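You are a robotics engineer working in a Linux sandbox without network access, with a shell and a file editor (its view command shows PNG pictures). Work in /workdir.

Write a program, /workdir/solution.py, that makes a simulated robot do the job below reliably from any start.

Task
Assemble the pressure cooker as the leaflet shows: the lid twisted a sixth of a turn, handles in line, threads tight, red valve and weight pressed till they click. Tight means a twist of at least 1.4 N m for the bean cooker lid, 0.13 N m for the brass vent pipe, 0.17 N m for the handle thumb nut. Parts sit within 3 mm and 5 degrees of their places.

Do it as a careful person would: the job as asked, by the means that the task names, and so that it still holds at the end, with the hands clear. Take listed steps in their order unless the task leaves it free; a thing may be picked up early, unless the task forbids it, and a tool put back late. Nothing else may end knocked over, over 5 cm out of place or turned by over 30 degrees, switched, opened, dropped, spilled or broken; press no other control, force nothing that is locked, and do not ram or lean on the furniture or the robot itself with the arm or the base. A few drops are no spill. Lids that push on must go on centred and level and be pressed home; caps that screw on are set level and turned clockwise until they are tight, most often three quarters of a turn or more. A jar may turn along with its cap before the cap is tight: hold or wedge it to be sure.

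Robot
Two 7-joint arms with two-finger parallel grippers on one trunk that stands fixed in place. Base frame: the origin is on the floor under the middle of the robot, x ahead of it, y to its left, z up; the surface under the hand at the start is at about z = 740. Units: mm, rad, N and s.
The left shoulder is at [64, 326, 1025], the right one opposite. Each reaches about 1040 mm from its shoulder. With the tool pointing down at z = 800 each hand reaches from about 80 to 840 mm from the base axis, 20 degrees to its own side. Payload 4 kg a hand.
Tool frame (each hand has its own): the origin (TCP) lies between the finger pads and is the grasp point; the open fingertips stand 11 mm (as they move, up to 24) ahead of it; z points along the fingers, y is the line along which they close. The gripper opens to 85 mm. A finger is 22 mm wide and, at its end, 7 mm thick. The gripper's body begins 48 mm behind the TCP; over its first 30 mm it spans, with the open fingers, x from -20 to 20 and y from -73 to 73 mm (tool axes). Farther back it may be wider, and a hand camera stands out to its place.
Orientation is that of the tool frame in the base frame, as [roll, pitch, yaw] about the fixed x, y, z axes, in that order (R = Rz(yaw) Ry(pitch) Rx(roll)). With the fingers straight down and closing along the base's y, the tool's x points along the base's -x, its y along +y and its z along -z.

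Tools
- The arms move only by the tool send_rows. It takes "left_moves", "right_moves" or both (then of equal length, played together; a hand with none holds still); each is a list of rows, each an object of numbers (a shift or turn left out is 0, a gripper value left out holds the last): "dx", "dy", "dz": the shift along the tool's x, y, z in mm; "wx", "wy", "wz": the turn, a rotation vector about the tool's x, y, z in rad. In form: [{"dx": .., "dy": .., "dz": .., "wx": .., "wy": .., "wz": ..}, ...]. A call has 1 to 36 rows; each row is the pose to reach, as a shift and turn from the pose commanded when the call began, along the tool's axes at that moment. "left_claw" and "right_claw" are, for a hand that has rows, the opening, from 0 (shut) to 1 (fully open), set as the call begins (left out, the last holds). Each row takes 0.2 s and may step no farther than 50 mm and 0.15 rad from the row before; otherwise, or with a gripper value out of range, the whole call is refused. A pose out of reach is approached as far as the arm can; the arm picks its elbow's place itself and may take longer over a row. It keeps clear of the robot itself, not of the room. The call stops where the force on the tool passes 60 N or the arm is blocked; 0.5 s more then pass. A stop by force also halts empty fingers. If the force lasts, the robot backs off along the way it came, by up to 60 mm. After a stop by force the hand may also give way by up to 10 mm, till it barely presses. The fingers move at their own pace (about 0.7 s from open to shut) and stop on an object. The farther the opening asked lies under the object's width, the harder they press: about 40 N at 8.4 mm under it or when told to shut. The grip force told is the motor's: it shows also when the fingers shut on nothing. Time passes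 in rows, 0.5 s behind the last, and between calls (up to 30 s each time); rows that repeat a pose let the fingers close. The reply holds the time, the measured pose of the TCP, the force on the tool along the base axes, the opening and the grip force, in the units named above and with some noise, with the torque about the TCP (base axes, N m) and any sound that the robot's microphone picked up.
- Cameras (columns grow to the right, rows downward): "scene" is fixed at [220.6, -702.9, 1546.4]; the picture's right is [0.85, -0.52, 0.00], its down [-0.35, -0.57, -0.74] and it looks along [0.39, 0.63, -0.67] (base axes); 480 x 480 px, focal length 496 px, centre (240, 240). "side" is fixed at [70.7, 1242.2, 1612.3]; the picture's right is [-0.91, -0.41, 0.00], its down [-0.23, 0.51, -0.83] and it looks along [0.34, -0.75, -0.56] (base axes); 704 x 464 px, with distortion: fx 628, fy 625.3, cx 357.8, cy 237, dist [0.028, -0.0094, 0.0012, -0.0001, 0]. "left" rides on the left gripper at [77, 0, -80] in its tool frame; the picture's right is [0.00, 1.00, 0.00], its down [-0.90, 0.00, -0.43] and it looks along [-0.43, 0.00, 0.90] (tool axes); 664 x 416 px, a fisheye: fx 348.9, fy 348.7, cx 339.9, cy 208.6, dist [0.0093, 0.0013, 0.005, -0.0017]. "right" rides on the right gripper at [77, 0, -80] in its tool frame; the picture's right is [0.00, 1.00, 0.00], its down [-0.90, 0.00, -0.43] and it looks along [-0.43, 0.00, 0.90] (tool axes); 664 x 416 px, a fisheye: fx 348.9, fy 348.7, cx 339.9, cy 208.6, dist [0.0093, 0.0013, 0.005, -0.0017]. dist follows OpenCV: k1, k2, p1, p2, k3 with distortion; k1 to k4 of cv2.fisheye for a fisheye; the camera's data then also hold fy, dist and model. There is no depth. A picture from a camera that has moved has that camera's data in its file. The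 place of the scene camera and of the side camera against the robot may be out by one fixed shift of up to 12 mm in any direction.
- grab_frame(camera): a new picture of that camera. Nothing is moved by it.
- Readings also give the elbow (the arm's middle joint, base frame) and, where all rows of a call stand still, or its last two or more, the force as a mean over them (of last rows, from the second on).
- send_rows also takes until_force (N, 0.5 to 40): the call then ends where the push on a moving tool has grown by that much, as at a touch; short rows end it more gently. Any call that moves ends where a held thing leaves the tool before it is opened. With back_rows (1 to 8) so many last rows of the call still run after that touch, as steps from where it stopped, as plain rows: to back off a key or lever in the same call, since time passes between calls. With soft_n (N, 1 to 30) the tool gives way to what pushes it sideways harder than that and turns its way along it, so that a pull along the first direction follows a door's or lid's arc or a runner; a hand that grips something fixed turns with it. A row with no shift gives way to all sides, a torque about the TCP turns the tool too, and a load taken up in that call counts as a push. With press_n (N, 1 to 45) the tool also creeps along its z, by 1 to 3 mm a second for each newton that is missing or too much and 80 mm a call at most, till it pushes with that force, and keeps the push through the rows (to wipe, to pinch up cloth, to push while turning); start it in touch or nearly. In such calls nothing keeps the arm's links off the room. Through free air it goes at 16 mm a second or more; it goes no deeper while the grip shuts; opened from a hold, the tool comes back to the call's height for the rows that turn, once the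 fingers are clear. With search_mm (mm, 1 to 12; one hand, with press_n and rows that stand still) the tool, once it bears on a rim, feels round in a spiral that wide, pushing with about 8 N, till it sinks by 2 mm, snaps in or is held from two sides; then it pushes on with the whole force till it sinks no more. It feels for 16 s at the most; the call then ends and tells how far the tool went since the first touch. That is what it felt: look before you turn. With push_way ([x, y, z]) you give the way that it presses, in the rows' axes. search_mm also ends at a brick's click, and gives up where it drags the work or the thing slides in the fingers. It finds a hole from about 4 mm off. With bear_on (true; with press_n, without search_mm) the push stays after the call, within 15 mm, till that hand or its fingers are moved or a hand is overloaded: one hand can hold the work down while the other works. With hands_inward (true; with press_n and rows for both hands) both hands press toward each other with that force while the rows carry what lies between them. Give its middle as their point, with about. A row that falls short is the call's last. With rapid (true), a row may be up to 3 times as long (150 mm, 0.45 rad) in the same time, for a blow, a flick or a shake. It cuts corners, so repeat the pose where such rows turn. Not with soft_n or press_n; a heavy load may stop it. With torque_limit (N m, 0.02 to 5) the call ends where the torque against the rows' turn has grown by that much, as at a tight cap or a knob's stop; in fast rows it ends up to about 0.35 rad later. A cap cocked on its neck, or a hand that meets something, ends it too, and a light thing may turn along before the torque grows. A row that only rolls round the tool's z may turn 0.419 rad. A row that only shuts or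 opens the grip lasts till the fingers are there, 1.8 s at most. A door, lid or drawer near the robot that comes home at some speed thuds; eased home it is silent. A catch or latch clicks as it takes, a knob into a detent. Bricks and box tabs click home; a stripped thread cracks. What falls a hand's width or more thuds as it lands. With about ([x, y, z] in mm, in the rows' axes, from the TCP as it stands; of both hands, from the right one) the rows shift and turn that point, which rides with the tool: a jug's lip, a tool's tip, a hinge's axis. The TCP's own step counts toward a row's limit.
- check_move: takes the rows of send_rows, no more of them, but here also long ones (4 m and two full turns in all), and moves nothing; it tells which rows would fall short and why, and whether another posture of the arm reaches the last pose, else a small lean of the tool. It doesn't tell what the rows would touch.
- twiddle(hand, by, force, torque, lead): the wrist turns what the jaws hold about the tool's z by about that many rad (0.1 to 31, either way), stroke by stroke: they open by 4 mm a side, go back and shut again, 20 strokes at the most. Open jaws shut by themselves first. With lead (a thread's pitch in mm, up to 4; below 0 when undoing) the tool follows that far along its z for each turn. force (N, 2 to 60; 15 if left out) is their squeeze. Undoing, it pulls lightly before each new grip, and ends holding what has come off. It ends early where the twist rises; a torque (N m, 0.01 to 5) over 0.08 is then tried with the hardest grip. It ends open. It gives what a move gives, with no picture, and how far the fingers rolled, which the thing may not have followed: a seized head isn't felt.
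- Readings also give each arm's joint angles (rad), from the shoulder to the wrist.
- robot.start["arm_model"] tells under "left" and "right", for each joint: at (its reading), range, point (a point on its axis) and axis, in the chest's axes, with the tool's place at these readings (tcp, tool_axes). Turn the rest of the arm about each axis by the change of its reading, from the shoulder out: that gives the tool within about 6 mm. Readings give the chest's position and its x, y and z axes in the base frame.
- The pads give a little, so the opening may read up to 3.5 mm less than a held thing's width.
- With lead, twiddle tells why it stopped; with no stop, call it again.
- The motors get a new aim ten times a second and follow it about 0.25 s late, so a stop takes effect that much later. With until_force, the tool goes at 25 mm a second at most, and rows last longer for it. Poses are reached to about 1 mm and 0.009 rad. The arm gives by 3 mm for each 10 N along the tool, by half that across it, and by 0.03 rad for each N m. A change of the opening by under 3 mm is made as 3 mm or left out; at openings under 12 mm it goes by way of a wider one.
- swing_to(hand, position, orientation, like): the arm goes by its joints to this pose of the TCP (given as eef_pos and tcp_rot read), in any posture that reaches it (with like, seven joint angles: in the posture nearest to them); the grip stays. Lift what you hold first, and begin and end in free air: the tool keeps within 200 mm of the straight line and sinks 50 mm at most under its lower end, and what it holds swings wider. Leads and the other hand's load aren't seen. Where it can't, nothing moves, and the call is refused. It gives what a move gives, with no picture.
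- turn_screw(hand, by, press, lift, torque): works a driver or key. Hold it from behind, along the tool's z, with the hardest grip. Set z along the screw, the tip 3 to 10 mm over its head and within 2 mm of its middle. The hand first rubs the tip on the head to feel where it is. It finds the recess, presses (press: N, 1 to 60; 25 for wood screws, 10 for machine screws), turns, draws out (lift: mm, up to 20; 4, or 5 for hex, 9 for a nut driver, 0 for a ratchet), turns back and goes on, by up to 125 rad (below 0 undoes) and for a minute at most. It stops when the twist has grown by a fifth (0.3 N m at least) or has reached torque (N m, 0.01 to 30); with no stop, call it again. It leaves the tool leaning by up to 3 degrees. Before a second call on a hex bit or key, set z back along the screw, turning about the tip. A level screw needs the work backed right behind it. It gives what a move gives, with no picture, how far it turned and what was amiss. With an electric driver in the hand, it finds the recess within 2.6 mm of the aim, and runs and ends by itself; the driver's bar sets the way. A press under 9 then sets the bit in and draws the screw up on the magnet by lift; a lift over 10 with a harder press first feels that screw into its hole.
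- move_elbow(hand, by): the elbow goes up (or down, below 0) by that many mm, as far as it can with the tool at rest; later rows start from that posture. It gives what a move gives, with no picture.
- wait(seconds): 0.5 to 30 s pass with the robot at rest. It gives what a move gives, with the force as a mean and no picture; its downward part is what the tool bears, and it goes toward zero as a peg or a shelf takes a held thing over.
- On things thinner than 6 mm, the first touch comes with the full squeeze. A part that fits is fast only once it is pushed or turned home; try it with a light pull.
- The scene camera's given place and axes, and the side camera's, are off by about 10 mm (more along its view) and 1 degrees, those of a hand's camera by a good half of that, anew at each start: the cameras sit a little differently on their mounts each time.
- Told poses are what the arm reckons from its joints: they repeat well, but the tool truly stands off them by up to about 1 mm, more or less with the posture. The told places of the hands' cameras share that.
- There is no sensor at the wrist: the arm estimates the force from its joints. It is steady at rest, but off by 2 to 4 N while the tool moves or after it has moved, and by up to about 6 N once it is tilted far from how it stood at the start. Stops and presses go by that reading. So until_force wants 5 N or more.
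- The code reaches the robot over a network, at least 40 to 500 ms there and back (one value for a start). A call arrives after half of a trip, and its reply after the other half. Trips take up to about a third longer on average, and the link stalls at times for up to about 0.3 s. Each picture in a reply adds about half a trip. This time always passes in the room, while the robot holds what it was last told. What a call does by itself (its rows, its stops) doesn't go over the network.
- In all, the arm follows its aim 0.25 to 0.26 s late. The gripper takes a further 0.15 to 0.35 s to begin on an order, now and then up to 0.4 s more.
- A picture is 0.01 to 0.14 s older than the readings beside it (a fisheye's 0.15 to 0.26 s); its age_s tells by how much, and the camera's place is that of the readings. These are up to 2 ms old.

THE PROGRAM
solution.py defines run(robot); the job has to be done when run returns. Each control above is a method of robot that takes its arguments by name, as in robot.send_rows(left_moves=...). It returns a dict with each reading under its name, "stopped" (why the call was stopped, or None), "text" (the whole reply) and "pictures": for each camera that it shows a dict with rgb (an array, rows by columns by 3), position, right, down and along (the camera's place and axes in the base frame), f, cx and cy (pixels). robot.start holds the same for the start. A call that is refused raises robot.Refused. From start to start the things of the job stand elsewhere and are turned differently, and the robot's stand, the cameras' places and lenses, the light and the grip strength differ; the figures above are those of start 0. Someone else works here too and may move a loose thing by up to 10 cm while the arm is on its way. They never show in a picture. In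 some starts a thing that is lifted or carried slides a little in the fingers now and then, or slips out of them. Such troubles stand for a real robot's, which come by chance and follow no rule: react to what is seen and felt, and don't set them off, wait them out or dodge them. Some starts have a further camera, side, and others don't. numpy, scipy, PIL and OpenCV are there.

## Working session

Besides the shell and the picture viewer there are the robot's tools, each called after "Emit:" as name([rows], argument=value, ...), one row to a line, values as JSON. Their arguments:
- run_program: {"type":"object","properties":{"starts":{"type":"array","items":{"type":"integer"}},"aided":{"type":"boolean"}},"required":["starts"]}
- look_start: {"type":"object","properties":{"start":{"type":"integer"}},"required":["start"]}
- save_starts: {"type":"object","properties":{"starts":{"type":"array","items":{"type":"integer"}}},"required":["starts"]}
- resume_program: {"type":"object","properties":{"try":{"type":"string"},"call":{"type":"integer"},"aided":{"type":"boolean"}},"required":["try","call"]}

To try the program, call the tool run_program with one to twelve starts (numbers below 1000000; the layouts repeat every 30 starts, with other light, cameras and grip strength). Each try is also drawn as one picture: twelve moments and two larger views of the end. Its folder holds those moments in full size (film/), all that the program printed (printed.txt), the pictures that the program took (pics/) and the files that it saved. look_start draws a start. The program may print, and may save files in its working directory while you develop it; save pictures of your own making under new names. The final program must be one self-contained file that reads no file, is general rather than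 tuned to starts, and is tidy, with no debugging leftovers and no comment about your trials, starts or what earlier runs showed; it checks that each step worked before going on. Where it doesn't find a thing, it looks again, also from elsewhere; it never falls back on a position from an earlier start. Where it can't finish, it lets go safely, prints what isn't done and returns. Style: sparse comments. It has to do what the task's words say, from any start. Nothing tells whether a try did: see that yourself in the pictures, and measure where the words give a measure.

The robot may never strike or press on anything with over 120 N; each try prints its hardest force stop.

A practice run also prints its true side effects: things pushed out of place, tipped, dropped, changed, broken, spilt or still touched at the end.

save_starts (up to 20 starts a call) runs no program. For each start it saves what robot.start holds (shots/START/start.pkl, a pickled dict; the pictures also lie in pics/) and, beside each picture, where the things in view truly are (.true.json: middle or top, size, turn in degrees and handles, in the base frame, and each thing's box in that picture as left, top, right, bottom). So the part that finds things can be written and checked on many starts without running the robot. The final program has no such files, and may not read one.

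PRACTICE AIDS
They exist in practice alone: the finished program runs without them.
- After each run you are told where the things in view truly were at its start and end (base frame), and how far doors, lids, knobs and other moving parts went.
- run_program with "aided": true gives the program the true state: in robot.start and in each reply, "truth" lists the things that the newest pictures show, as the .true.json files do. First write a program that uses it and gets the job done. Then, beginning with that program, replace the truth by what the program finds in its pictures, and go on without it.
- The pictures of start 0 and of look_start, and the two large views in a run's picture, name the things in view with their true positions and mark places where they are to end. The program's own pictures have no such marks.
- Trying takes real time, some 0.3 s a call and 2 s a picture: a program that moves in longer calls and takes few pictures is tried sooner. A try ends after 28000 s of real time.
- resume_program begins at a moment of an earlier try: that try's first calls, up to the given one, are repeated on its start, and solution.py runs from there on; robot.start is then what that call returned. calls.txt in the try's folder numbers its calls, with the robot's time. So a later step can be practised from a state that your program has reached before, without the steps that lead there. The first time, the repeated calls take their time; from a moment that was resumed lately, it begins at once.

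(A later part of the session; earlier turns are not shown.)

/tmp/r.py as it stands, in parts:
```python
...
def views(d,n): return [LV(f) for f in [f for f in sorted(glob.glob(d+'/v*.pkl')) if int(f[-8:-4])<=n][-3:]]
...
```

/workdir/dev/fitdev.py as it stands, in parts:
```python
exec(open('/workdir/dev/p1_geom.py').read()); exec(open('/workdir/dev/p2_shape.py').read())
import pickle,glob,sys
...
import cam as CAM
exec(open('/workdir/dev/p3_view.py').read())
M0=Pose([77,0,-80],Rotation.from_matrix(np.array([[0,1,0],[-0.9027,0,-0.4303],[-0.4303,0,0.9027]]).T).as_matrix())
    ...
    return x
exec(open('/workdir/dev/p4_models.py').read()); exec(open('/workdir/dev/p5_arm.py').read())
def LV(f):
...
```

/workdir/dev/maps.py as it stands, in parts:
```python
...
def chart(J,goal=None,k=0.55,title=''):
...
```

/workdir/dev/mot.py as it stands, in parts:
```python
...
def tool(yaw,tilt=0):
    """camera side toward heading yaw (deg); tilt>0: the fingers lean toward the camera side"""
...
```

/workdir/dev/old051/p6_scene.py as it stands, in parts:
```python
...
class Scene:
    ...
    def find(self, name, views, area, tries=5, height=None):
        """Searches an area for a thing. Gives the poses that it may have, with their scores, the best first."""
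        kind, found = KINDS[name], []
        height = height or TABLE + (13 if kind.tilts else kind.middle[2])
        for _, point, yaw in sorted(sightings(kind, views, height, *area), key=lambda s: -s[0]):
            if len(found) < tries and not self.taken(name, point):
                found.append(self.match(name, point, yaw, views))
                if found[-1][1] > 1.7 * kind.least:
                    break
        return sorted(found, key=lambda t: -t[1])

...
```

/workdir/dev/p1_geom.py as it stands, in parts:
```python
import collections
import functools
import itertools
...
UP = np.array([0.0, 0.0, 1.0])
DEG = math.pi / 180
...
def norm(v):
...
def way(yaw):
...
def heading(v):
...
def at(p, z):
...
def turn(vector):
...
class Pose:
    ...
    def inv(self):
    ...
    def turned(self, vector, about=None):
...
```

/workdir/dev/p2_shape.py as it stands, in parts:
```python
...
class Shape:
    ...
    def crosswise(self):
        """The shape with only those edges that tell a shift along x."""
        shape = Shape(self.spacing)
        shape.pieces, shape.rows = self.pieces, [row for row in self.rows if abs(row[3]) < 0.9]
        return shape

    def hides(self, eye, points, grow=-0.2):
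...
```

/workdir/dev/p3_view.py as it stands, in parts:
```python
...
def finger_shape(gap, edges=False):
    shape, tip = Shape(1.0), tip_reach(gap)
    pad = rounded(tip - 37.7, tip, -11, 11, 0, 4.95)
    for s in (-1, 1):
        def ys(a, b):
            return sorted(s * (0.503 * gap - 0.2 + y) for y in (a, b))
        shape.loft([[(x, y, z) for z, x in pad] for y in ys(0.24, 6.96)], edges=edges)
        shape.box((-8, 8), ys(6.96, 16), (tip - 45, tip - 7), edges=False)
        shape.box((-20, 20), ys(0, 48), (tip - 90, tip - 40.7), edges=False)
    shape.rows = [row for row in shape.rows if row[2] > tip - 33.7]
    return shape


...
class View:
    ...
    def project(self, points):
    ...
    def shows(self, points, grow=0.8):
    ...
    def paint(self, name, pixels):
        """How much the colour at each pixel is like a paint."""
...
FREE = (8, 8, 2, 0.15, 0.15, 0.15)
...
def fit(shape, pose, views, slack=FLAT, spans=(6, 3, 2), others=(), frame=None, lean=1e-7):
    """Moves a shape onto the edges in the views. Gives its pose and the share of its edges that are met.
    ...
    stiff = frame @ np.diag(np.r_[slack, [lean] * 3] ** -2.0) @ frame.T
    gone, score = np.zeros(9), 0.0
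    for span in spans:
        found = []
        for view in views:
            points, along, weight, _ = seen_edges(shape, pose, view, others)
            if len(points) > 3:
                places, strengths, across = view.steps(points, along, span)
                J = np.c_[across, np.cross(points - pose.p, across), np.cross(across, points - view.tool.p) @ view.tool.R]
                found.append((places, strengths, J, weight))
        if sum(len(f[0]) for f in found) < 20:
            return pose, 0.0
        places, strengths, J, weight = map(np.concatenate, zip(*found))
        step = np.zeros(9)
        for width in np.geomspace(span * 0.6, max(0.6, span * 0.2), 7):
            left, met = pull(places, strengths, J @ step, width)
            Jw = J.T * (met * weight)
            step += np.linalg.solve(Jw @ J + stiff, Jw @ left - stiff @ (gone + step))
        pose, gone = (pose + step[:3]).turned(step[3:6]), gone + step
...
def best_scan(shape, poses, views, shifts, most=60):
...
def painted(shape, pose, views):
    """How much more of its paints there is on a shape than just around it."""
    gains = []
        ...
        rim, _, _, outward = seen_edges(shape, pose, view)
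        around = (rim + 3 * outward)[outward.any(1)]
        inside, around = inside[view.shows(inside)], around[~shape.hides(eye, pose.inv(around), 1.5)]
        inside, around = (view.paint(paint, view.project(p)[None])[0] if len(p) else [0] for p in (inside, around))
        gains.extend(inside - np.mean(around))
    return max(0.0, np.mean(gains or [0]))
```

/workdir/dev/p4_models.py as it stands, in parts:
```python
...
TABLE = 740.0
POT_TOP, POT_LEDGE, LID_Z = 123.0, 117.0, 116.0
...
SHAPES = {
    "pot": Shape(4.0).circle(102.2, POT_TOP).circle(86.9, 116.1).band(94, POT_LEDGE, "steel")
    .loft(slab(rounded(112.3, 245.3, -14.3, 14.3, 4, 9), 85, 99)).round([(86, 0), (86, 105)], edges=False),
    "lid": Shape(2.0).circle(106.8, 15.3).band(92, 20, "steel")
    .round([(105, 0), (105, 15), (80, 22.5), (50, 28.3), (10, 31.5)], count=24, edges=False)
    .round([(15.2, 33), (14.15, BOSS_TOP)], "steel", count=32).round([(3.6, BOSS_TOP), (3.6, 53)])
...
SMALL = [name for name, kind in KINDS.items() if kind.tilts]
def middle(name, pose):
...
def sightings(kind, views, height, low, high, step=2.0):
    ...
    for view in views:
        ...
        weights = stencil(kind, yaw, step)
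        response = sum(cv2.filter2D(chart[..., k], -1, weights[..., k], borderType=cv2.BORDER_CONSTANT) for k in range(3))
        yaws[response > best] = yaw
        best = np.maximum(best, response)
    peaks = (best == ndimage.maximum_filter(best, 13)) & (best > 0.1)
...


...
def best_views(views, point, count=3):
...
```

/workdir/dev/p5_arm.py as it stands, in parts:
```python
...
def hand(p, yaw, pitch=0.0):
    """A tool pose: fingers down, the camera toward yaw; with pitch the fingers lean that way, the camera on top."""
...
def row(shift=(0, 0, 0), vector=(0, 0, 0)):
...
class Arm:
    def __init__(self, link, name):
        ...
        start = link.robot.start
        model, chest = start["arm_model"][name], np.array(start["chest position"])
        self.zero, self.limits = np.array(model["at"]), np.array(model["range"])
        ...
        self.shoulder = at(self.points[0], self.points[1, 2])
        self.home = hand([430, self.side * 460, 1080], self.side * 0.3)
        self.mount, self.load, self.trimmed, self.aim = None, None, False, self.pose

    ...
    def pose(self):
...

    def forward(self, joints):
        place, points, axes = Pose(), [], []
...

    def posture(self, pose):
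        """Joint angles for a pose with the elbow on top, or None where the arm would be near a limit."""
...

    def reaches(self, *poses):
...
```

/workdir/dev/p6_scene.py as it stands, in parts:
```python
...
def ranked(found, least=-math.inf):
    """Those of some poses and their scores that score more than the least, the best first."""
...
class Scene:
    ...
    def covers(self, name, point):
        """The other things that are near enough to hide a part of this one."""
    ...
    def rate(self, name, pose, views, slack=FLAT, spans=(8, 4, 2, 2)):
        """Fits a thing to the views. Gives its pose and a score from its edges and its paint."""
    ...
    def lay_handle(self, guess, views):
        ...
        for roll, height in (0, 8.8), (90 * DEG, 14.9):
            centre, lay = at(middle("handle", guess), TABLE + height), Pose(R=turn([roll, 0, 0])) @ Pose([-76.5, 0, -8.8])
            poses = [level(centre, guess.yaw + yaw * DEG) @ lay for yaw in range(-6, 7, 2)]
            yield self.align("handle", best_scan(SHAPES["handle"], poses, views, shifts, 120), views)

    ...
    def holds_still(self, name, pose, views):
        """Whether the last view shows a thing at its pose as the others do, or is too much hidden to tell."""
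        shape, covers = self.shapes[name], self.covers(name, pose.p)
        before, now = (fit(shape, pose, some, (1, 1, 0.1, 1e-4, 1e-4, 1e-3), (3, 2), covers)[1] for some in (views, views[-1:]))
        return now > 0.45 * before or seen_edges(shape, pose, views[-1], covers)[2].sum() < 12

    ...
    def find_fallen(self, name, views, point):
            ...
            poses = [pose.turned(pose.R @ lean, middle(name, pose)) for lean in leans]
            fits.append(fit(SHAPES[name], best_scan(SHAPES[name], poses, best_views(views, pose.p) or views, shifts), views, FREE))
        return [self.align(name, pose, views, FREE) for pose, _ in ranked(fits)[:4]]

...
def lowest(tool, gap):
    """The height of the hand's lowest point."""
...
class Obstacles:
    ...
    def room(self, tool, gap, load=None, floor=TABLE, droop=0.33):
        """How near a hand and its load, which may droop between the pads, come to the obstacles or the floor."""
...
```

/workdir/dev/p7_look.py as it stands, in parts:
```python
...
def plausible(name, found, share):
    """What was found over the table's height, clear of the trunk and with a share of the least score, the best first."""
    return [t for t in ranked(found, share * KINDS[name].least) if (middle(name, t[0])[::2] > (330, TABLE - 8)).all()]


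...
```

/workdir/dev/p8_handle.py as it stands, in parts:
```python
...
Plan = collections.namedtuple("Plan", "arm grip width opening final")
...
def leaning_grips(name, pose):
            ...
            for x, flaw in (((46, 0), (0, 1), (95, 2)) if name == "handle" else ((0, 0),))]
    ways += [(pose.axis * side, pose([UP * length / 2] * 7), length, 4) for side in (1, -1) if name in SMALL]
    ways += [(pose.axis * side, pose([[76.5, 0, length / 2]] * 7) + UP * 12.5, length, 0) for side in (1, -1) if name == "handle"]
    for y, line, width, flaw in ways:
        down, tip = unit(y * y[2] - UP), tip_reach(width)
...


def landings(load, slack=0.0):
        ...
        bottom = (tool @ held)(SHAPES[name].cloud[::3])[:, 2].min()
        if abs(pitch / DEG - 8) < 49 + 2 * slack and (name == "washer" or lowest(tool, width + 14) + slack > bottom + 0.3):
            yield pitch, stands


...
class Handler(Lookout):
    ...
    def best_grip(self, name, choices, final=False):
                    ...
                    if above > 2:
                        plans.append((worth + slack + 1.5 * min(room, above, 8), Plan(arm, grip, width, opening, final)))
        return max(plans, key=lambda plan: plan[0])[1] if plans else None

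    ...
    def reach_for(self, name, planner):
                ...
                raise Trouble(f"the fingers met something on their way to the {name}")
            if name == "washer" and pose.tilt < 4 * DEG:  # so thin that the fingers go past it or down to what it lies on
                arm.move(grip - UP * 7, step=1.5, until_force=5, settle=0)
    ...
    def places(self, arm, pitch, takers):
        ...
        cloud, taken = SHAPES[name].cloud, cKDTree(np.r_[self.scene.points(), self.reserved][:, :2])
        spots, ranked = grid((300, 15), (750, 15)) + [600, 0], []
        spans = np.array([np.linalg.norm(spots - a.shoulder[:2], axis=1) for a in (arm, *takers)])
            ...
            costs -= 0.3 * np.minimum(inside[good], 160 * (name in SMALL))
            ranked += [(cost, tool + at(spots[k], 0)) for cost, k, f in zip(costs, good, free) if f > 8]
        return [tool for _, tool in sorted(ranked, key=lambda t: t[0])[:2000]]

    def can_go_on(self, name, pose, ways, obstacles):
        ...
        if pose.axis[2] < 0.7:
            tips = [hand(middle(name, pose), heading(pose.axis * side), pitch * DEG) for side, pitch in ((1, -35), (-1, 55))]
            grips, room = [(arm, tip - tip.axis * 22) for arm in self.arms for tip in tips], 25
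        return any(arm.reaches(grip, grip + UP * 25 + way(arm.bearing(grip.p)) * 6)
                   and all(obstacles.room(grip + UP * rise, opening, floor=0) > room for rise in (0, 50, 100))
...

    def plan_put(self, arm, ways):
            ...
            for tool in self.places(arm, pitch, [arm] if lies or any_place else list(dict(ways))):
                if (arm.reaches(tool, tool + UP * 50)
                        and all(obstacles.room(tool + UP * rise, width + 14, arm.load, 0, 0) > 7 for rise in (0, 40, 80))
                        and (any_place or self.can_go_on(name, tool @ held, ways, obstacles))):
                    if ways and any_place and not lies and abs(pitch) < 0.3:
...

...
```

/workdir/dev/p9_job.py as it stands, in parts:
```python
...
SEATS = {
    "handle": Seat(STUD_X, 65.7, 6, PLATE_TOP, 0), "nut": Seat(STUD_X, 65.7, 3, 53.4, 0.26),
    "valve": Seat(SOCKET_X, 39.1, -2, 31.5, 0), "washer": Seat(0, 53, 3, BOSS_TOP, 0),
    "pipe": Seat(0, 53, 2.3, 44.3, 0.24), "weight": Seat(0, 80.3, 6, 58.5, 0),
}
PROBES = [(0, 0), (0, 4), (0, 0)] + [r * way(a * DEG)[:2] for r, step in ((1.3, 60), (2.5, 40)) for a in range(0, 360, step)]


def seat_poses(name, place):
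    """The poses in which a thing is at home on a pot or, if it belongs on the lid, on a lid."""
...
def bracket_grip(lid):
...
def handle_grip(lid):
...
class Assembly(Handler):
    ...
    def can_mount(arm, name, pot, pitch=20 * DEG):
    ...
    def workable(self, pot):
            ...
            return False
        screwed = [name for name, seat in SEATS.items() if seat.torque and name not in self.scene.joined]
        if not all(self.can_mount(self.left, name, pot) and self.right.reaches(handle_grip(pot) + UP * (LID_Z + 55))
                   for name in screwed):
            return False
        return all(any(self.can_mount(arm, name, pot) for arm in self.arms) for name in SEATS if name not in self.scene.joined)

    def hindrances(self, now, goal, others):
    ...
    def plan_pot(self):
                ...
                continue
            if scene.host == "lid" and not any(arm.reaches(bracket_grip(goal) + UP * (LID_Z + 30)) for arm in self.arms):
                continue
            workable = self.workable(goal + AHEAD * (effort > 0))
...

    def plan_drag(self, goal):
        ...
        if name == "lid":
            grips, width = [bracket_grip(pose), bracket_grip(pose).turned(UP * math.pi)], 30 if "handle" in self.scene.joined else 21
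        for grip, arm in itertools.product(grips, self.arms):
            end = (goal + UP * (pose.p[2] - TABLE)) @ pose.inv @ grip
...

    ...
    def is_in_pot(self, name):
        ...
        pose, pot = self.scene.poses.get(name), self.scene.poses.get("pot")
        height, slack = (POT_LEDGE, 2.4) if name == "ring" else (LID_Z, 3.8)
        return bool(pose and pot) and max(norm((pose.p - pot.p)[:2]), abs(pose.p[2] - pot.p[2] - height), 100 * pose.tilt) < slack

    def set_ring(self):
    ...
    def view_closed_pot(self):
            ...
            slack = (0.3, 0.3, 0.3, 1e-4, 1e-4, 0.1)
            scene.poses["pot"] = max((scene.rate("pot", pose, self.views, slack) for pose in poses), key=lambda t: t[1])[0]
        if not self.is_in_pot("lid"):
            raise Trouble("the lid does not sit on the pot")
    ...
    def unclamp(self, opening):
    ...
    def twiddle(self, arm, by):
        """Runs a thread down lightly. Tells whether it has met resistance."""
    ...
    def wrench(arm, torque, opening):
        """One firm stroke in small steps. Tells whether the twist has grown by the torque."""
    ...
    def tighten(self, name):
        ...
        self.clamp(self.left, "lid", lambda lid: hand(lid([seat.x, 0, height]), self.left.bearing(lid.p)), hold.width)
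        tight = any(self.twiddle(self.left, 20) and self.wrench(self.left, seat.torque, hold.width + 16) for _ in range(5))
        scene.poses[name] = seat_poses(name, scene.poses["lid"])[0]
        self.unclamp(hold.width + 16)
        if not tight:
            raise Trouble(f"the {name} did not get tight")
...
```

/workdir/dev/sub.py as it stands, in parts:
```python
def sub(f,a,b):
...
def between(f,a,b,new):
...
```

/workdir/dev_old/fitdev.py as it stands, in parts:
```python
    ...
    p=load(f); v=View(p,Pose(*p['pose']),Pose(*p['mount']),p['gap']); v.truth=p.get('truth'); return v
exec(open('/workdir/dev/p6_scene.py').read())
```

```bash
cd /workdir/dev && grep -n "forward\|\.zero\|\.limits\|\.axes\|\.tip\b" p[1-9]_*.py dbg.py full.py lib.py e_resume.py; python3 - <<'E'
from sub import *
sub('p1_geom.py','import collections\n','''"""Assembles the pressure cooker in the leaflet's order: ring, lid, handle, thumb nut, valve, washer, pipe, weight.

Things are found by fitting their shapes to the hand cameras' pictures. Each step is checked, and made anew if need be.
"""
import collections
''')
sub('p2_shape.py','[row for row in self.rows if abs(row[3]) < 0.9]','[edge for edge in self.rows if abs(edge[3]) < 0.9]')
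sub('p3_view.py','[row for row in shape.rows if row[2] > tip - 33.7]','[edge for edge in shape.rows if edge[2] > tip - 33.7]')
sub('p3_view.py','''                J = np.c_[across, np.cross(points - pose.p, across), np.cross(across, points - view.tool.p) @ view.tool.R]
                found.append((places, strengths, J, weight))
''','''                leans = np.cross(across, points - view.tool.p) @ view.tool.R
                found.append((places, strengths, np.c_[across, np.cross(points - pose.p, across), leans], weight))
''')
sub('p3_view.py','''        around = (rim + 3 * outward)[outward.any(1)]
        inside, around = inside[view.shows(inside)], around[~shape.hides(eye, pose.inv(around), 1.5)]
        inside, around = (view.paint(paint, view.project(p)[None])[0] if len(p) else [0] for p in (inside, around))
        gains.extend(inside - np.mean(around))
''','''        outside = (rim + 3 * outward)[outward.any(1)]
        inside, outside = inside[view.shows(inside)], outside[~shape.hides(eye, pose.inv(outside), 1.5)]
        inside, outside = (view.paint(paint, view.project(p)[None])[0] if len(p) else [0] for p in (inside, outside))
        gains.extend(inside - np.mean(outside))
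''')
sub('p4_models.py','''        response = sum(cv2.filter2D(chart[..., k], -1, weights[..., k], borderType=cv2.BORDER_CONSTANT) for k in range(3))
''','''        response = sum(cv2.filter2D(chart[..., k], -1, weights[..., k], borderType=cv2.BORDER_CONSTANT)
                       for k in range(3))
''')
between('p5_arm.py','        model, chest = start[','        self.home = ','''        joints = np.array(start["arm_model"][name]["point"]) + start["chest position"]
        self.shoulder = at(joints[0], joints[1, 2])
''')
between('p5_arm.py','    def forward(','    def posture(','')
sub('p6_scene.py','''            centre, lay = at(middle("handle", guess), TABLE + height), Pose(R=turn([roll, 0, 0])) @ Pose([-76.5, 0, -8.8])
''','''            centre = at(middle("handle", guess), TABLE + height)
            lay = Pose(R=turn([roll, 0, 0])) @ Pose([-76.5, 0, -8.8])
''')
sub('p6_scene.py','''        shape, covers = self.shapes[name], self.covers(name, pose.p)
        before, now = (fit(shape, pose, some, (1, 1, 0.1, 1e-4, 1e-4, 1e-3), (3, 2), covers)[1] for some in (views, views[-1:]))
''','''        shape, covers, slack = self.shapes[name], self.covers(name, pose.p), (1, 1, 0.1, 1e-4, 1e-4, 1e-3)
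        before, now = (fit(shape, pose, some, slack, (3, 2), covers)[1] for some in (views, views[-1:]))
''')
sub('p6_scene.py','''            fits.append(fit(SHAPES[name], best_scan(SHAPES[name], poses, best_views(views, pose.p) or views, shifts), views, FREE))
''','''            start = best_scan(SHAPES[name], poses, best_views(views, pose.p) or views, shifts)
            fits.append(fit(SHAPES[name], start, views, FREE))
''')
sub('p7_look.py','''"""What was found over the table's height, clear of the trunk and with a share of the least score, the best first."""''','''"""What was found over the table, clear of the trunk and with a share of the least score, the best first."""''')
sub('p8_handle.py','''    ways += [(pose.axis * side, pose([UP * length / 2] * 7), length, 4) for side in (1, -1) if name in SMALL]
    ways += [(pose.axis * side, pose([[76.5, 0, length / 2]] * 7) + UP * 12.5, length, 0) for side in (1, -1) if name == "handle"]
''','''    for side in 1, -1:
        if name in SMALL:
            ways.append((pose.axis * side, pose([UP * length / 2] * 7), length, 4))
        elif name == "handle":
            ways.append((pose.axis * side, pose([[76.5, 0, length / 2]] * 7) + UP * 12.5, length, 0))
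''')
sub('p8_handle.py','''        if abs(pitch / DEG - 8) < 49 + 2 * slack and (name == "washer" or lowest(tool, width + 14) + slack > bottom + 0.3):
''','''        lands = name == "washer" or lowest(tool, width + 14) + slack > bottom + 0.3
        if lands and abs(pitch / DEG - 8) < 49 + 2 * slack:
''')
sub('p8_handle.py','''                        plans.append((worth + slack + 1.5 * min(room, above, 8), Plan(arm, grip, width, opening, final)))
''','''                        merit = worth + slack + 1.5 * min(room, above, 8)
                        plans.append((merit, Plan(arm, grip, width, opening, final)))
''')
sub('p8_handle.py','''# so thin that the fingers go past it or down to what it lies on''','''# so thin that the fingers must feel their way down''')
sub('p8_handle.py','''spots, ranked = grid''','''spots, found = grid''')
sub('p8_handle.py','''            ranked += [(cost,''','''            found += [(cost,''')
sub('p8_handle.py','''sorted(ranked, key''','''sorted(found, key''')
sub('p8_handle.py','''            tips = [hand(middle(name, pose), heading(pose.axis * side), pitch * DEG) for side, pitch in ((1, -35), (-1, 55))]
''','''            tips = [hand(middle(name, pose), heading(pose.axis * side), pitch * DEG)
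                    for side, pitch in ((1, -35), (-1, 55))]
''')
sub('p8_handle.py','''                if (arm.reaches(tool, tool + UP * 50)
                        and all(obstacles.room(tool + UP * rise, width + 14, arm.load, 0, 0) > 7 for rise in (0, 40, 80))
''','''                rooms = (obstacles.room(tool + UP * rise, width + 14, arm.load, 0, 0) for rise in (0, 40, 80))
                if (arm.reaches(tool, tool + UP * 50) and all(room > 7 for room in rooms)
''')
sub('p9_job.py','''PROBES = [(0, 0), (0, 4), (0, 0)] + [r * way(a * DEG)[:2] for r, step in ((1.3, 60), (2.5, 40)) for a in range(0, 360, step)]
''','''PROBES = [(0, 0), (0, 4), (0, 0)] + [radius * way(angle * DEG)[:2] for radius, step in ((1.3, 60), (2.5, 40))
                                     for angle in range(0, 360, step)]
''')
sub('p9_job.py','''        screwed = [name for name, seat in SEATS.items() if seat.torque and name not in self.scene.joined]
        if not all(self.can_mount(self.left, name, pot) and self.right.reaches(handle_grip(pot) + UP * (LID_Z + 55))
                   for name in screwed):
            return False
        return all(any(self.can_mount(arm, name, pot) for arm in self.arms) for name in SEATS if name not in self.scene.joined)
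''','''        loose = [name for name in SEATS if name not in self.scene.joined]
        if not all(self.can_mount(self.left, name, pot) and self.right.reaches(handle_grip(pot) + UP * (LID_Z + 55))
                   for name in loose if SEATS[name].torque):
            return False
        return all(any(self.can_mount(arm, name, pot) for arm in self.arms) for name in loose)
''')
sub('p9_job.py','''            if scene.host == "lid" and not any(arm.reaches(bracket_grip(goal) + UP * (LID_Z + 30)) for arm in self.arms):
''','''            over_bracket = bracket_grip(goal) + UP * (LID_Z + 30)
            if scene.host == "lid" and not any(arm.reaches(over_bracket) for arm in self.arms):
''')
sub('p9_job.py','''            grips, width = [bracket_grip(pose), bracket_grip(pose).turned(UP * math.pi)], 30 if "handle" in self.scene.joined else 21
''','''            grips = [bracket_grip(pose), bracket_grip(pose).turned(UP * math.pi)]
            width = 30 if "handle" in self.scene.joined else 21
''')
sub('p9_job.py','''        height, slack = (POT_LEDGE, 2.4) if name == "ring" else (LID_Z, 3.8)
        return bool(pose and pot) and max(norm((pose.p - pot.p)[:2]), abs(pose.p[2] - pot.p[2] - height), 100 * pose.tilt) < slack
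''','''        if not (pose and pot):
            return False
        height, slack = (POT_LEDGE, 2.4) if name == "ring" else (LID_Z, 3.8)
        return max(norm((pose.p - pot.p)[:2]), abs(pose.p[2] - pot.p[2] - height), 100 * pose.tilt) < slack
''')
sub('p9_job.py','''            scene.poses["pot"] = max((scene.rate("pot", pose, self.views, slack) for pose in poses), key=lambda t: t[1])[0]
''','''            scene.poses["pot"] = ranked(scene.rate("pot", pose, self.views, slack) for pose in poses)[0][0]
''')
sub('p9_job.py','''        tight = any(self.twiddle(self.left, 20) and self.wrench(self.left, seat.torque, hold.width + 16) for _ in range(5))
        scene.poses[name] = seat_poses(name, scene.poses["lid"])[0]
        self.unclamp(hold.width + 16)
''','''        opening = hold.width + 16
        tight = any(self.twiddle(self.left, 20) and self.wrench(self.left, seat.torque, opening) for _ in range(5))
        scene.poses[name] = seat_poses(name, scene.poses["lid"])[0]
        self.unclamp(opening)
''')
E
cd /workdir; cat dev/p[1-9]_*.py > solution.py; python3 -m py_compile solution.py; awk 'length>120{print FNR": "length}' solution.py; wc -l solution.py; sed -n '/^class Arm/,/def read/p' solution.py; grep -n -i "truth\|open(\|pickle\|debug\|start [0-9]" solution.py
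```

```text
p2_shape.py:83:        hidden = np.zeros(len(points), bool)
p3_view.py:176:    gone, score = np.zeros(9), 0.0
p3_view.py:188:        step = np.zeros(9)
p3_view.py:206:    total = np.zeros(len(shifts))
p4_models.py:81:    chart, total = np.zeros(points.shape), np.zeros(points.shape[:2])
p4_models.py:88:    best, yaws = np.full(total.shape, -1.0), np.zeros(total.shape)
p4_models.py:126:    shown, plain = np.zeros((2, *points.shape[:2]))
p5_arm.py:27:        self.zero, self.limits = np.array(model["at"]), np.array(model["range"])
p5_arm.py:28:        self.points, self.axes = np.array(model["point"]) + chest, unit(model["axis"])
p5_arm.py:29:        self.tip = Pose(np.array(model["tcp"]) + chest, Rotation.from_matrix(np.transpose(model["tool_axes"])).as_matrix())
p5_arm.py:55:    def forward(self, joints):
p5_arm.py:57:        for point, axis, R in zip(self.points, self.axes, turn(self.axes * (joints - self.zero)[:, None])):
p5_arm.py:61:        return place @ self.tip, np.array(points), np.array(axes)
p5_arm.py:108:        pivot = np.zeros(3) if pivot is None else pivot
p6_scene.py:84:        shifts = np.c_[grid((7.5, 1.5), (7.5, 1.5)), np.zeros(121)]
p6_scene.py:153:        leans, shifts, fits = np.c_[grid((0.07, 0.035), (0.07, 0.035)), np.zeros(25)], grid(*[(8, 2)] * 3), []
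p8_handle.py:87:        self.reserved, self.stuck, self.tried = np.zeros((0, 3)), set(), []
1933 solution.py
class Arm:
    def __init__(self, link, name):
        self.link, self.name, self.side = link, name, 1 if name == "left" else -1
        start = link.robot.start
        joints = np.array(start["arm_model"][name]["point"]) + start["chest position"]
        self.shoulder = at(joints[0], joints[1, 2])
        self.home = hand([430, self.side * 460, 1080], self.side * 0.3)
        self.mount, self.load, self.trimmed, self.aim = None, None, False, self.pose

    def read(self, key):
```

Emit:
run_program(starts=[303,334,365,396,427,458,489,520,551,582,613,644], aided=false)

```text
start 303: the program ran to its end; ended at 1889 s after 655 calls; force stops 0; side effects: none; picture: runs/064_start303/film.png
truly, at the start (base frame, mm): bean cooker pot middle [745.0, -20.0, 801.0], turned -104.0 degrees; cooker sealing ring middle [733.0, -373.0, 745.0], turned -75.0 degrees; cooker lid handle middle [542.0, 103.0, 749.0], turned -76.0 degrees; valve washer middle [545.0, -117.0, 759.0], turned -88.0 degrees; bean cooker lid middle [738.0, 416.0, 773.0], turned 121.0 degrees; handle thumb nut middle [658.0, -408.0, 753.0], turned 12.0 degrees; red safety valve middle [740.0, -357.0, 750.0], turned 92.0 degrees; brass vent pipe middle [694.0, -305.0, 750.0], turned -44.0 degrees; valve weight middle [573.0, -445.0, 756.0], turned 112.0 degrees; valve board middle [547.0, -172.0, 753.0], turned -88.0 degrees
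truly, at the end (base frame, mm): bean cooker pot middle [582.0, 10.0, 801.0], turned -72.0 degrees; cooker sealing ring middle [560.0, 77.0, 862.0], turned -27.0 degrees; cooker lid handle middle [608.0, -65.0, 900.0], turned -71.0 degrees; valve washer middle [560.0, 78.0, 899.0], turned -82.0 degrees; bean cooker lid middle [569.0, 50.0, 888.0], turned -72.0 degrees; handle thumb nut middle [584.0, 7.0, 915.0], turned 48.0 degrees; red safety valve middle [542.0, 130.0, 897.0], turned 151.0 degrees; brass vent pipe middle [560.0, 78.0, 918.0], turned 150.0 degrees; valve weight middle [560.0, 78.0, 930.0], turned 154.0 degrees
The cooker is assembled.

start 334: the program ran to its end; ended at 1833 s after 632 calls; force stops 0; side effects: none; picture: runs/064_start334/film.png
truly, at the start (base frame, mm): bean cooker pot middle [600.0, -32.0, 801.0], turned -90.0 degrees; cooker sealing ring middle [707.0, -404.0, 745.0], turned -65.0 degrees; cooker lid handle middle [424.0, 100.0, 749.0], turned -85.0 degrees; valve washer middle [459.0, -220.0, 759.0], turned -93.0 degrees; bean cooker lid middle [651.0, 401.0, 773.0], turned 27.0 degrees; handle thumb nut middle [411.0, -102.0, 746.0], turned -78.0 degrees; red safety valve middle [736.0, -146.0, 750.0], turned -131.0 degrees; brass vent pipe middle [586.0, -402.0, 749.0], turned 163.0 degrees; valve weight middle [401.0, -39.0, 756.0], turned -8.0 degrees; valve board middle [455.0, -275.0, 753.0], turned -93.0 degrees
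truly, at the end (base frame, mm): bean cooker pot middle [582.0, -42.0, 801.0], turned -88.0 degrees; cooker sealing ring middle [579.0, 29.0, 862.0], turned -19.0 degrees; cooker lid handle middle [585.0, -122.0, 900.0], turned -88.0 degrees; valve washer middle [580.0, 30.0, 899.0], turned -80.0 degrees; bean cooker lid middle [581.0, 1.0, 888.0], turned -88.0 degrees; handle thumb nut middle [583.0, -45.0, 915.0], turned -120.0 degrees; red safety valve middle [578.0, 85.0, 897.0], turned -107.0 degrees; brass vent pipe middle [580.0, 30.0, 918.0], turned -123.0 degrees; valve weight middle [580.0, 30.0, 930.0], turned -43.0 degrees; valve board middle [455.0, -275.0, 753.0], turned -93.0 degrees
The cooker is assembled.

start 365: the program ran to its end; ended at 1716 s after 635 calls; force stops 0; side effects: none; picture: runs/064_start365/film.png
truly, at the start (base frame, mm): bean cooker pot middle [651.0, -19.0, 801.0], turned -96.0 degrees; cooker sealing ring middle [826.0, -387.0, 745.0], turned -123.0 degrees; cooker lid handle middle [432.0, 84.0, 749.0], turned -99.0 degrees; valve washer middle [451.0, -184.0, 759.0], turned -82.0 degrees; bean cooker lid middle [671.0, 408.0, 773.0], turned 115.0 degrees; handle thumb nut middle [602.0, -382.0, 746.0], turned 97.0 degrees; red safety valve middle [494.0, -446.0, 750.0], turned 27.0 degrees; brass vent pipe middle [439.0, -269.0, 759.0], turned 93.0 degrees; valve weight middle [863.0, -230.0, 759.0], turned 12.0 degrees; valve board middle [459.0, -239.0, 753.0], turned -82.0 degrees
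truly, at the end (base frame, mm): bean cooker pot middle [566.0, -53.0, 801.0], turned -93.0 degrees; cooker sealing ring middle [571.0, 18.0, 862.0], turned -85.0 degrees; cooker lid handle middle [561.0, -132.0, 900.0], turned -93.0 degrees; valve washer middle [570.0, 19.0, 899.0], turned -73.0 degrees; bean cooker lid middle [569.0, -10.0, 888.0], turned -94.0 degrees; handle thumb nut middle [566.0, -56.0, 915.0], turned 131.0 degrees; red safety valve middle [574.0, 74.0, 897.0], turned 85.0 degrees; brass vent pipe middle [570.0, 19.0, 918.0], turned 54.0 degrees; valve weight middle [570.0, 19.0, 930.0], turned 141.0 degrees; valve board middle [458.0, -239.0, 753.0], turned -82.0 degrees
Setback: the right arm was stopped: stopped in row 7 (right hand): the held thing left the tool; the commanded pose is now the measured one.
The cooker is assembled.

start 396: the program ran to its end; ended at 2037 s after 708 calls; force stops 0; side effects: none; picture: runs/064_start396/film.png
truly, at the start (base frame, mm): bean cooker pot middle [650.0, -82.0, 801.0], turned -90.0 degrees; cooker sealing ring middle [696.0, -433.0, 745.0], turned -77.0 degrees; cooker lid handle middle [481.0, 98.0, 749.0], turned -82.0 degrees; valve washer middle [499.0, -249.0, 759.0], turned -91.0 degrees; bean cooker lid middle [693.0, 297.0, 773.0], turned 156.0 degrees; handle thumb nut middle [593.0, -453.0, 752.0], turned 134.0 degrees; red safety valve middle [794.0, -151.0, 750.0], turned 52.0 degrees; brass vent pipe middle [716.0, -321.0, 749.0], turned 1.0 degrees; valve weight middle [591.0, -317.0, 756.0], turned -136.0 degrees; valve board middle [498.0, -304.0, 753.0], turned -91.0 degrees
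truly, at the end (base frame, mm): bean cooker pot middle [580.0, -52.0, 801.0], turned -89.0 degrees; cooker sealing ring middle [577.0, 19.0, 862.0], turned -32.0 degrees; cooker lid handle middle [582.0, -132.0, 900.0], turned -88.0 degrees; valve washer middle [578.0, 19.0, 899.0], turned -53.0 degrees; bean cooker lid middle [579.0, -10.0, 888.0], turned -89.0 degrees; handle thumb nut middle [580.0, -56.0, 915.0], turned 28.0 degrees; red safety valve middle [577.0, 74.0, 897.0], turned 91.0 degrees; brass vent pipe middle [578.0, 19.0, 918.0], turned 61.0 degrees; valve weight middle [578.0, 19.0, 930.0], turned 13.0 degrees; valve board middle [498.0, -304.0, 753.0], turned -91.0 degrees
The cooker is assembled.

start 427: the program ran to its end; ended at 1952 s after 730 calls; force stops 0; side effects: none; picture: runs/064_start427/film.png
truly, at the start (base frame, mm): bean cooker pot middle [621.0, 5.0, 801.0], turned -93.0 degrees; cooker sealing ring middle [642.0, -308.0, 745.0], turned -88.0 degrees; cooker lid handle middle [426.0, 226.0, 749.0], turned -87.0 degrees; valve washer middle [465.0, -145.0, 759.0], turned -90.0 degrees; bean cooker lid middle [615.0, 388.0, 773.0], turned 165.0 degrees; handle thumb nut middle [418.0, -344.0, 751.0], turned 5.0 degrees; red safety valve middle [464.0, -25.0, 750.0], turned 119.0 degrees; brass vent pipe middle [540.0, -347.0, 748.0], turned 128.0 degrees; valve weight middle [696.0, -383.0, 766.0], turned -62.0 degrees; valve board middle [465.0, -200.0, 753.0], turned -90.0 degrees
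truly, at the end (base frame, mm): bean cooker pot middle [577.0, -43.0, 801.0], turned -91.0 degrees; cooker sealing ring middle [577.0, 28.0, 862.0], turned -42.0 degrees; cooker lid handle middle [576.0, -122.0, 900.0], turned -91.0 degrees; valve washer middle [578.0, 29.0, 899.0], turned -10.0 degrees; bean cooker lid middle [577.0, 0.0, 888.0], turned -91.0 degrees; handle thumb nut middle [577.0, -46.0, 915.0], turned -9.0 degrees; red safety valve middle [578.0, 84.0, 897.0], turned 84.0 degrees; brass vent pipe middle [578.0, 29.0, 918.0], turned -99.0 degrees; valve weight middle [578.0, 29.0, 930.0], turned 43.0 degrees; valve board middle [465.0, -200.0, 753.0], turned -90.0 degrees
Setback: the right arm was stopped: stopped in row 4 (right hand): the held thing left the tool; the commanded pose is now the measured one.
The cooker is assembled.

start 458: the program ran to its end; ended at 1671 s after 625 calls; force stops 0; side effects: none; picture: runs/064_start458/film.png
truly, at the start (base frame, mm): bean cooker pot middle [738.0, -131.0, 801.0], turned -85.0 degrees; cooker sealing ring middle [744.0, -478.0, 745.0], turned -91.0 degrees; cooker lid handle middle [554.0, 3.0, 749.0], turned -110.0 degrees; valve washer middle [542.0, -323.0, 759.0], turned -88.0 degrees; bean cooker lid middle [727.0, 251.0, 773.0], turned 4.0 degrees; handle thumb nut middle [745.0, -382.0, 756.0], turned -79.0 degrees; red safety valve middle [519.0, -182.0, 750.0], turned 155.0 degrees; brass vent pipe middle [673.0, -491.0, 751.0], turned 43.0 degrees; valve weight middle [536.0, -514.0, 766.0], turned -47.0 degrees; valve board middle [544.0, -378.0, 753.0], turned -88.0 degrees
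truly, at the end (base frame, mm): bean cooker pot middle [593.0, -36.0, 801.0], turned -81.0 degrees; cooker sealing ring middle [583.0, 34.0, 862.0], turned -36.0 degrees; cooker lid handle middle [606.0, -115.0, 900.0], turned -81.0 degrees; valve washer middle [582.0, 35.0, 899.0], turned -54.0 degrees; bean cooker lid middle [587.0, 6.0, 888.0], turned -81.0 degrees; handle thumb nut middle [594.0, -40.0, 915.0], turned -56.0 degrees; red safety valve middle [574.0, 89.0, 897.0], turned -126.0 degrees; brass vent pipe middle [583.0, 34.0, 918.0], turned 93.0 degrees; valve weight middle [583.0, 34.0, 930.0], turned 21.0 degrees; valve board middle [544.0, -378.0, 753.0], turned -88.0 degrees
The cooker is assembled.

start 489: the program ran to its end; ended at 1766 s after 650 calls; force stops 0; side effects: none; picture: runs/064_start489/film.png
truly, at the start (base frame, mm): bean cooker pot middle [759.0, 65.0, 801.0], turned -83.0 degrees; cooker sealing ring middle [775.0, -251.0, 745.0], turned -84.0 degrees; cooker lid handle middle [587.0, 231.0, 749.0], turned -99.0 degrees; valve washer middle [561.0, -110.0, 759.0], turned -89.0 degrees; bean cooker lid middle [705.0, 511.0, 773.0], turned 79.0 degrees; handle thumb nut middle [782.0, -355.0, 752.0], turned 66.0 degrees; red safety valve middle [693.0, -293.0, 760.0], turned 166.0 degrees; brass vent pipe middle [511.0, 18.0, 749.0], turned -27.0 degrees; valve weight middle [549.0, -268.0, 766.0], turned 23.0 degrees; valve board middle [562.0, -165.0, 753.0], turned -89.0 degrees
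truly, at the end (base frame, mm): bean cooker pot middle [591.0, 21.0, 801.0], turned -65.0 degrees; cooker sealing ring middle [560.0, 86.0, 862.0], turned -43.0 degrees; cooker lid handle middle [624.0, -52.0, 900.0], turned -65.0 degrees; valve washer middle [560.0, 86.0, 899.0], turned -87.0 degrees; bean cooker lid middle [572.0, 59.0, 888.0], turned -65.0 degrees; handle thumb nut middle [592.0, 18.0, 915.0], turned -145.0 degrees; red safety valve middle [537.0, 136.0, 897.0], turned -154.0 degrees; brass vent pipe middle [560.0, 86.0, 918.0], turned -177.0 degrees; valve weight middle [560.0, 86.0, 930.0], turned 57.0 degrees
The cooker is assembled.

start 520: the program ran to its end; ended at 1765 s after 631 calls; force stops 0; side effects: none; picture: runs/064_start520/film.png
truly, at the start (base frame, mm): bean cooker pot middle [703.0, 113.0, 801.0], turned -100.0 degrees; cooker sealing ring middle [707.0, -344.0, 745.0], turned -146.0 degrees; cooker lid handle middle [520.0, 257.0, 749.0], turned 77.0 degrees; valve washer middle [515.0, -95.0, 759.0], turned -90.0 degrees; bean cooker lid middle [678.0, 560.0, 773.0], turned 14.0 degrees; handle thumb nut middle [464.0, -169.0, 746.0], turned 159.0 degrees; red safety valve middle [463.0, -338.0, 750.0], turned 92.0 degrees; brass vent pipe middle [550.0, -290.0, 759.0], turned -64.0 degrees; valve weight middle [693.0, -363.0, 755.0], turned -161.0 degrees; valve board middle [515.0, -150.0, 753.0], turned -90.0 degrees
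truly, at the end (base frame, mm): bean cooker pot middle [565.0, 41.0, 801.0], turned -67.0 degrees; cooker sealing ring middle [537.0, 107.0, 862.0], turned -90.0 degrees; cooker lid handle middle [596.0, -32.0, 900.0], turned -66.0 degrees; valve washer middle [537.0, 107.0, 899.0], turned -32.0 degrees; bean cooker lid middle [548.0, 80.0, 888.0], turned -67.0 degrees; handle thumb nut middle [566.0, 38.0, 915.0], turned -162.0 degrees; red safety valve middle [515.0, 157.0, 897.0], turned 143.0 degrees; brass vent pipe middle [537.0, 106.0, 918.0], turned -89.0 degrees; valve weight middle [537.0, 106.0, 930.0], turned 96.0 degrees
The cooker is assembled.

start 551: the program ran to its end; ended at 1678 s after 634 calls; force stops 0; side effects: none; picture: runs/064_start551/film.png
truly, at the start (base frame, mm): bean cooker pot middle [701.0, -138.0, 801.0], turned -85.0 degrees; cooker sealing ring middle [750.0, -581.0, 745.0], turned 79.0 degrees; cooker lid handle middle [513.0, -27.0, 749.0], turned 105.0 degrees; valve washer middle [529.0, -238.0, 759.0], turned -91.0 degrees; bean cooker lid middle [723.0, 208.0, 773.0], turned 87.0 degrees; handle thumb nut middle [547.0, -477.0, 746.0], turned -165.0 degrees; red safety valve middle [741.0, -382.0, 750.0], turned 148.0 degrees; brass vent pipe middle [580.0, -548.0, 749.0], turned -88.0 degrees; valve weight middle [793.0, -377.0, 756.0], turned -48.0 degrees; valve board middle [529.0, -293.0, 753.0], turned -91.0 degrees
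truly, at the end (base frame, mm): bean cooker pot middle [585.0, -65.0, 801.0], turned -68.0 degrees; cooker sealing ring middle [558.0, 0.0, 862.0], turned 134.0 degrees; cooker lid handle middle [616.0, -138.0, 900.0], turned -67.0 degrees; valve washer middle [558.0, 2.0, 899.0], turned -121.0 degrees; bean cooker lid middle [569.0, -26.0, 888.0], turned -67.0 degrees; handle thumb nut middle [586.0, -68.0, 915.0], turned -145.0 degrees; red safety valve middle [536.0, 52.0, 897.0], turned -166.0 degrees; brass vent pipe middle [558.0, 1.0, 918.0], turned -167.0 degrees; valve weight middle [558.0, 1.0, 930.0], turned -13.0 degrees; valve board middle [529.0, -293.0, 753.0], turned -91.0 degrees
Setback: the right arm was stopped: stopped in row 7 (right hand): the held thing left the tool; the commanded pose is now the measured one.
Setback: the right arm was stopped: stopped in row 6 (right hand): the held thing left the tool; the commanded pose is now the measured one.
Setback: the right arm was stopped: stopped in row 13 (right hand): the held thing left the tool; the commanded pose is now the measured one.
The cooker is assembled.

start 582: the program ran to its end; ended at 1717 s after 604 calls; force stops 0; side effects: none; picture: runs/064_start582/film.png
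truly, at the start (base frame, mm): bean cooker pot middle [650.0, -132.0, 801.0], turned -90.0 degrees; cooker sealing ring middle [764.0, -524.0, 745.0], turned 0.0 degrees; cooker lid handle middle [500.0, 134.0, 749.0], turned 95.0 degrees; valve washer middle [515.0, -295.0, 759.0], turned -90.0 degrees; bean cooker lid middle [688.0, 234.0, 773.0], turned 109.0 degrees; handle thumb nut middle [625.0, -605.0, 746.0], turned 14.0 degrees; red safety valve middle [451.0, -351.0, 750.0], turned -156.0 degrees; brass vent pipe middle [449.0, -426.0, 749.0], turned -105.0 degrees; valve weight middle [707.0, -358.0, 756.0], turned 151.0 degrees; valve board middle [515.0, -350.0, 753.0], turned -90.0 degrees
truly, at the end (base frame, mm): bean cooker pot middle [581.0, -49.0, 801.0], turned -88.0 degrees; cooker sealing ring middle [578.0, 22.0, 862.0], turned 48.0 degrees; cooker lid handle middle [583.0, -129.0, 900.0], turned -88.0 degrees; valve washer middle [578.0, 23.0, 899.0], turned -70.0 degrees; bean cooker lid middle [579.0, -6.0, 888.0], turned -88.0 degrees; handle thumb nut middle [580.0, -52.0, 915.0], turned 67.0 degrees; red safety valve middle [576.0, 78.0, 897.0], turned -114.0 degrees; brass vent pipe middle [578.0, 23.0, 918.0], turned -126.0 degrees; valve weight middle [578.0, 23.0, 930.0], turned -169.0 degrees; valve board middle [515.0, -350.0, 753.0], turned -90.0 degrees
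The cooker is assembled.

start 613: the program ran to its end; ended at 1943 s after 697 calls; force stops 0; side effects: none; picture: runs/064_start613/film.png
truly, at the start (base frame, mm): bean cooker pot middle [695.0, -35.0, 801.0], turned -93.0 degrees; cooker sealing ring middle [696.0, -374.0, 745.0], turned -101.0 degrees; cooker lid handle middle [524.0, 179.0, 749.0], turned -104.0 degrees; valve washer middle [524.0, -151.0, 759.0], turned -91.0 degrees; bean cooker lid middle [729.0, 351.0, 773.0], turned 175.0 degrees; handle thumb nut middle [844.0, -392.0, 746.0], turned 26.0 degrees; red safety valve middle [620.0, -244.0, 750.0], turned -140.0 degrees; brass vent pipe middle [454.0, -406.0, 749.0], turned 94.0 degrees; valve weight middle [743.0, -296.0, 766.0], turned -177.0 degrees; valve board middle [523.0, -206.0, 753.0], turned -91.0 degrees
truly, at the end (base frame, mm): bean cooker pot middle [549.0, -17.0, 801.0], turned -90.0 degrees; cooker sealing ring middle [549.0, 54.0, 862.0], turned -53.0 degrees; cooker lid handle middle [549.0, -97.0, 900.0], turned -90.0 degrees; valve washer middle [549.0, 54.0, 899.0], turned -84.0 degrees; bean cooker lid middle [549.0, 25.0, 888.0], turned -90.0 degrees; handle thumb nut middle [549.0, -21.0, 915.0], turned 75.0 degrees; red safety valve middle [550.0, 109.0, 897.0], turned 29.0 degrees; brass vent pipe middle [549.0, 54.0, 918.0], turned -49.0 degrees; valve weight middle [549.0, 54.0, 930.0], turned -160.0 degrees; valve board middle [523.0, -206.0, 753.0], turned -91.0 degrees
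The cooker is assembled.

start 644: the program ran to its end; ended at 1785 s after 667 calls; force stops 0; side effects: none; picture: runs/064_start644/film.png
truly, at the start (base frame, mm): bean cooker pot middle [721.0, 109.0, 801.0], turned -83.0 degrees; cooker sealing ring middle [812.0, -334.0, 745.0], turned -70.0 degrees; cooker lid handle middle [535.0, 220.0, 749.0], turned -99.0 degrees; valve washer middle [550.0, -84.0, 759.0], turned -90.0 degrees; bean cooker lid middle [758.0, 506.0, 773.0], turned -178.0 degrees; handle thumb nut middle [516.0, -20.0, 756.0], turned -65.0 degrees; red safety valve middle [634.0, -149.0, 750.0], turned -122.0 degrees; brass vent pipe middle [511.0, 59.0, 749.0], turned -10.0 degrees; valve weight middle [567.0, -249.0, 766.0], turned -59.0 degrees; valve board middle [550.0, -139.0, 753.0], turned -90.0 degrees
truly, at the end (base frame, mm): bean cooker pot middle [535.0, 119.0, 801.0], turned -110.0 degrees; cooker sealing ring middle [559.0, 187.0, 862.0], turned -13.0 degrees; cooker lid handle middle [507.0, 45.0, 900.0], turned -110.0 degrees; valve washer middle [560.0, 186.0, 899.0], turned -89.0 degrees; bean cooker lid middle [550.0, 159.0, 888.0], turned -110.0 degrees; handle thumb nut middle [534.0, 116.0, 915.0], turned -63.0 degrees; red safety valve middle [579.0, 238.0, 897.0], turned -87.0 degrees; brass vent pipe middle [560.0, 186.0, 918.0], turned 108.0 degrees; valve weight middle [560.0, 186.0, 930.0], turned -65.0 degrees
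The cooker is assembled.
```

```bash
cd /workdir && ls runs/064_start303 && head -5 runs/064_start303/calls.txt | cut -c1-400; grep -n -i "heard\|click\|snap\|crack\|thud" runs/064_start303/calls.txt | cut -c1-300 | head; cat runs/064_start303/printed.txt
```

```text
calls.txt
film
film.png
pics
printed.txt
solution.py
1 8.1 s swing_to
2 16.4 s swing_to
3 18.1 s send_rows
4 19.3 s send_rows
5 19.6 s grab_frame
The cooker is assembled.
```

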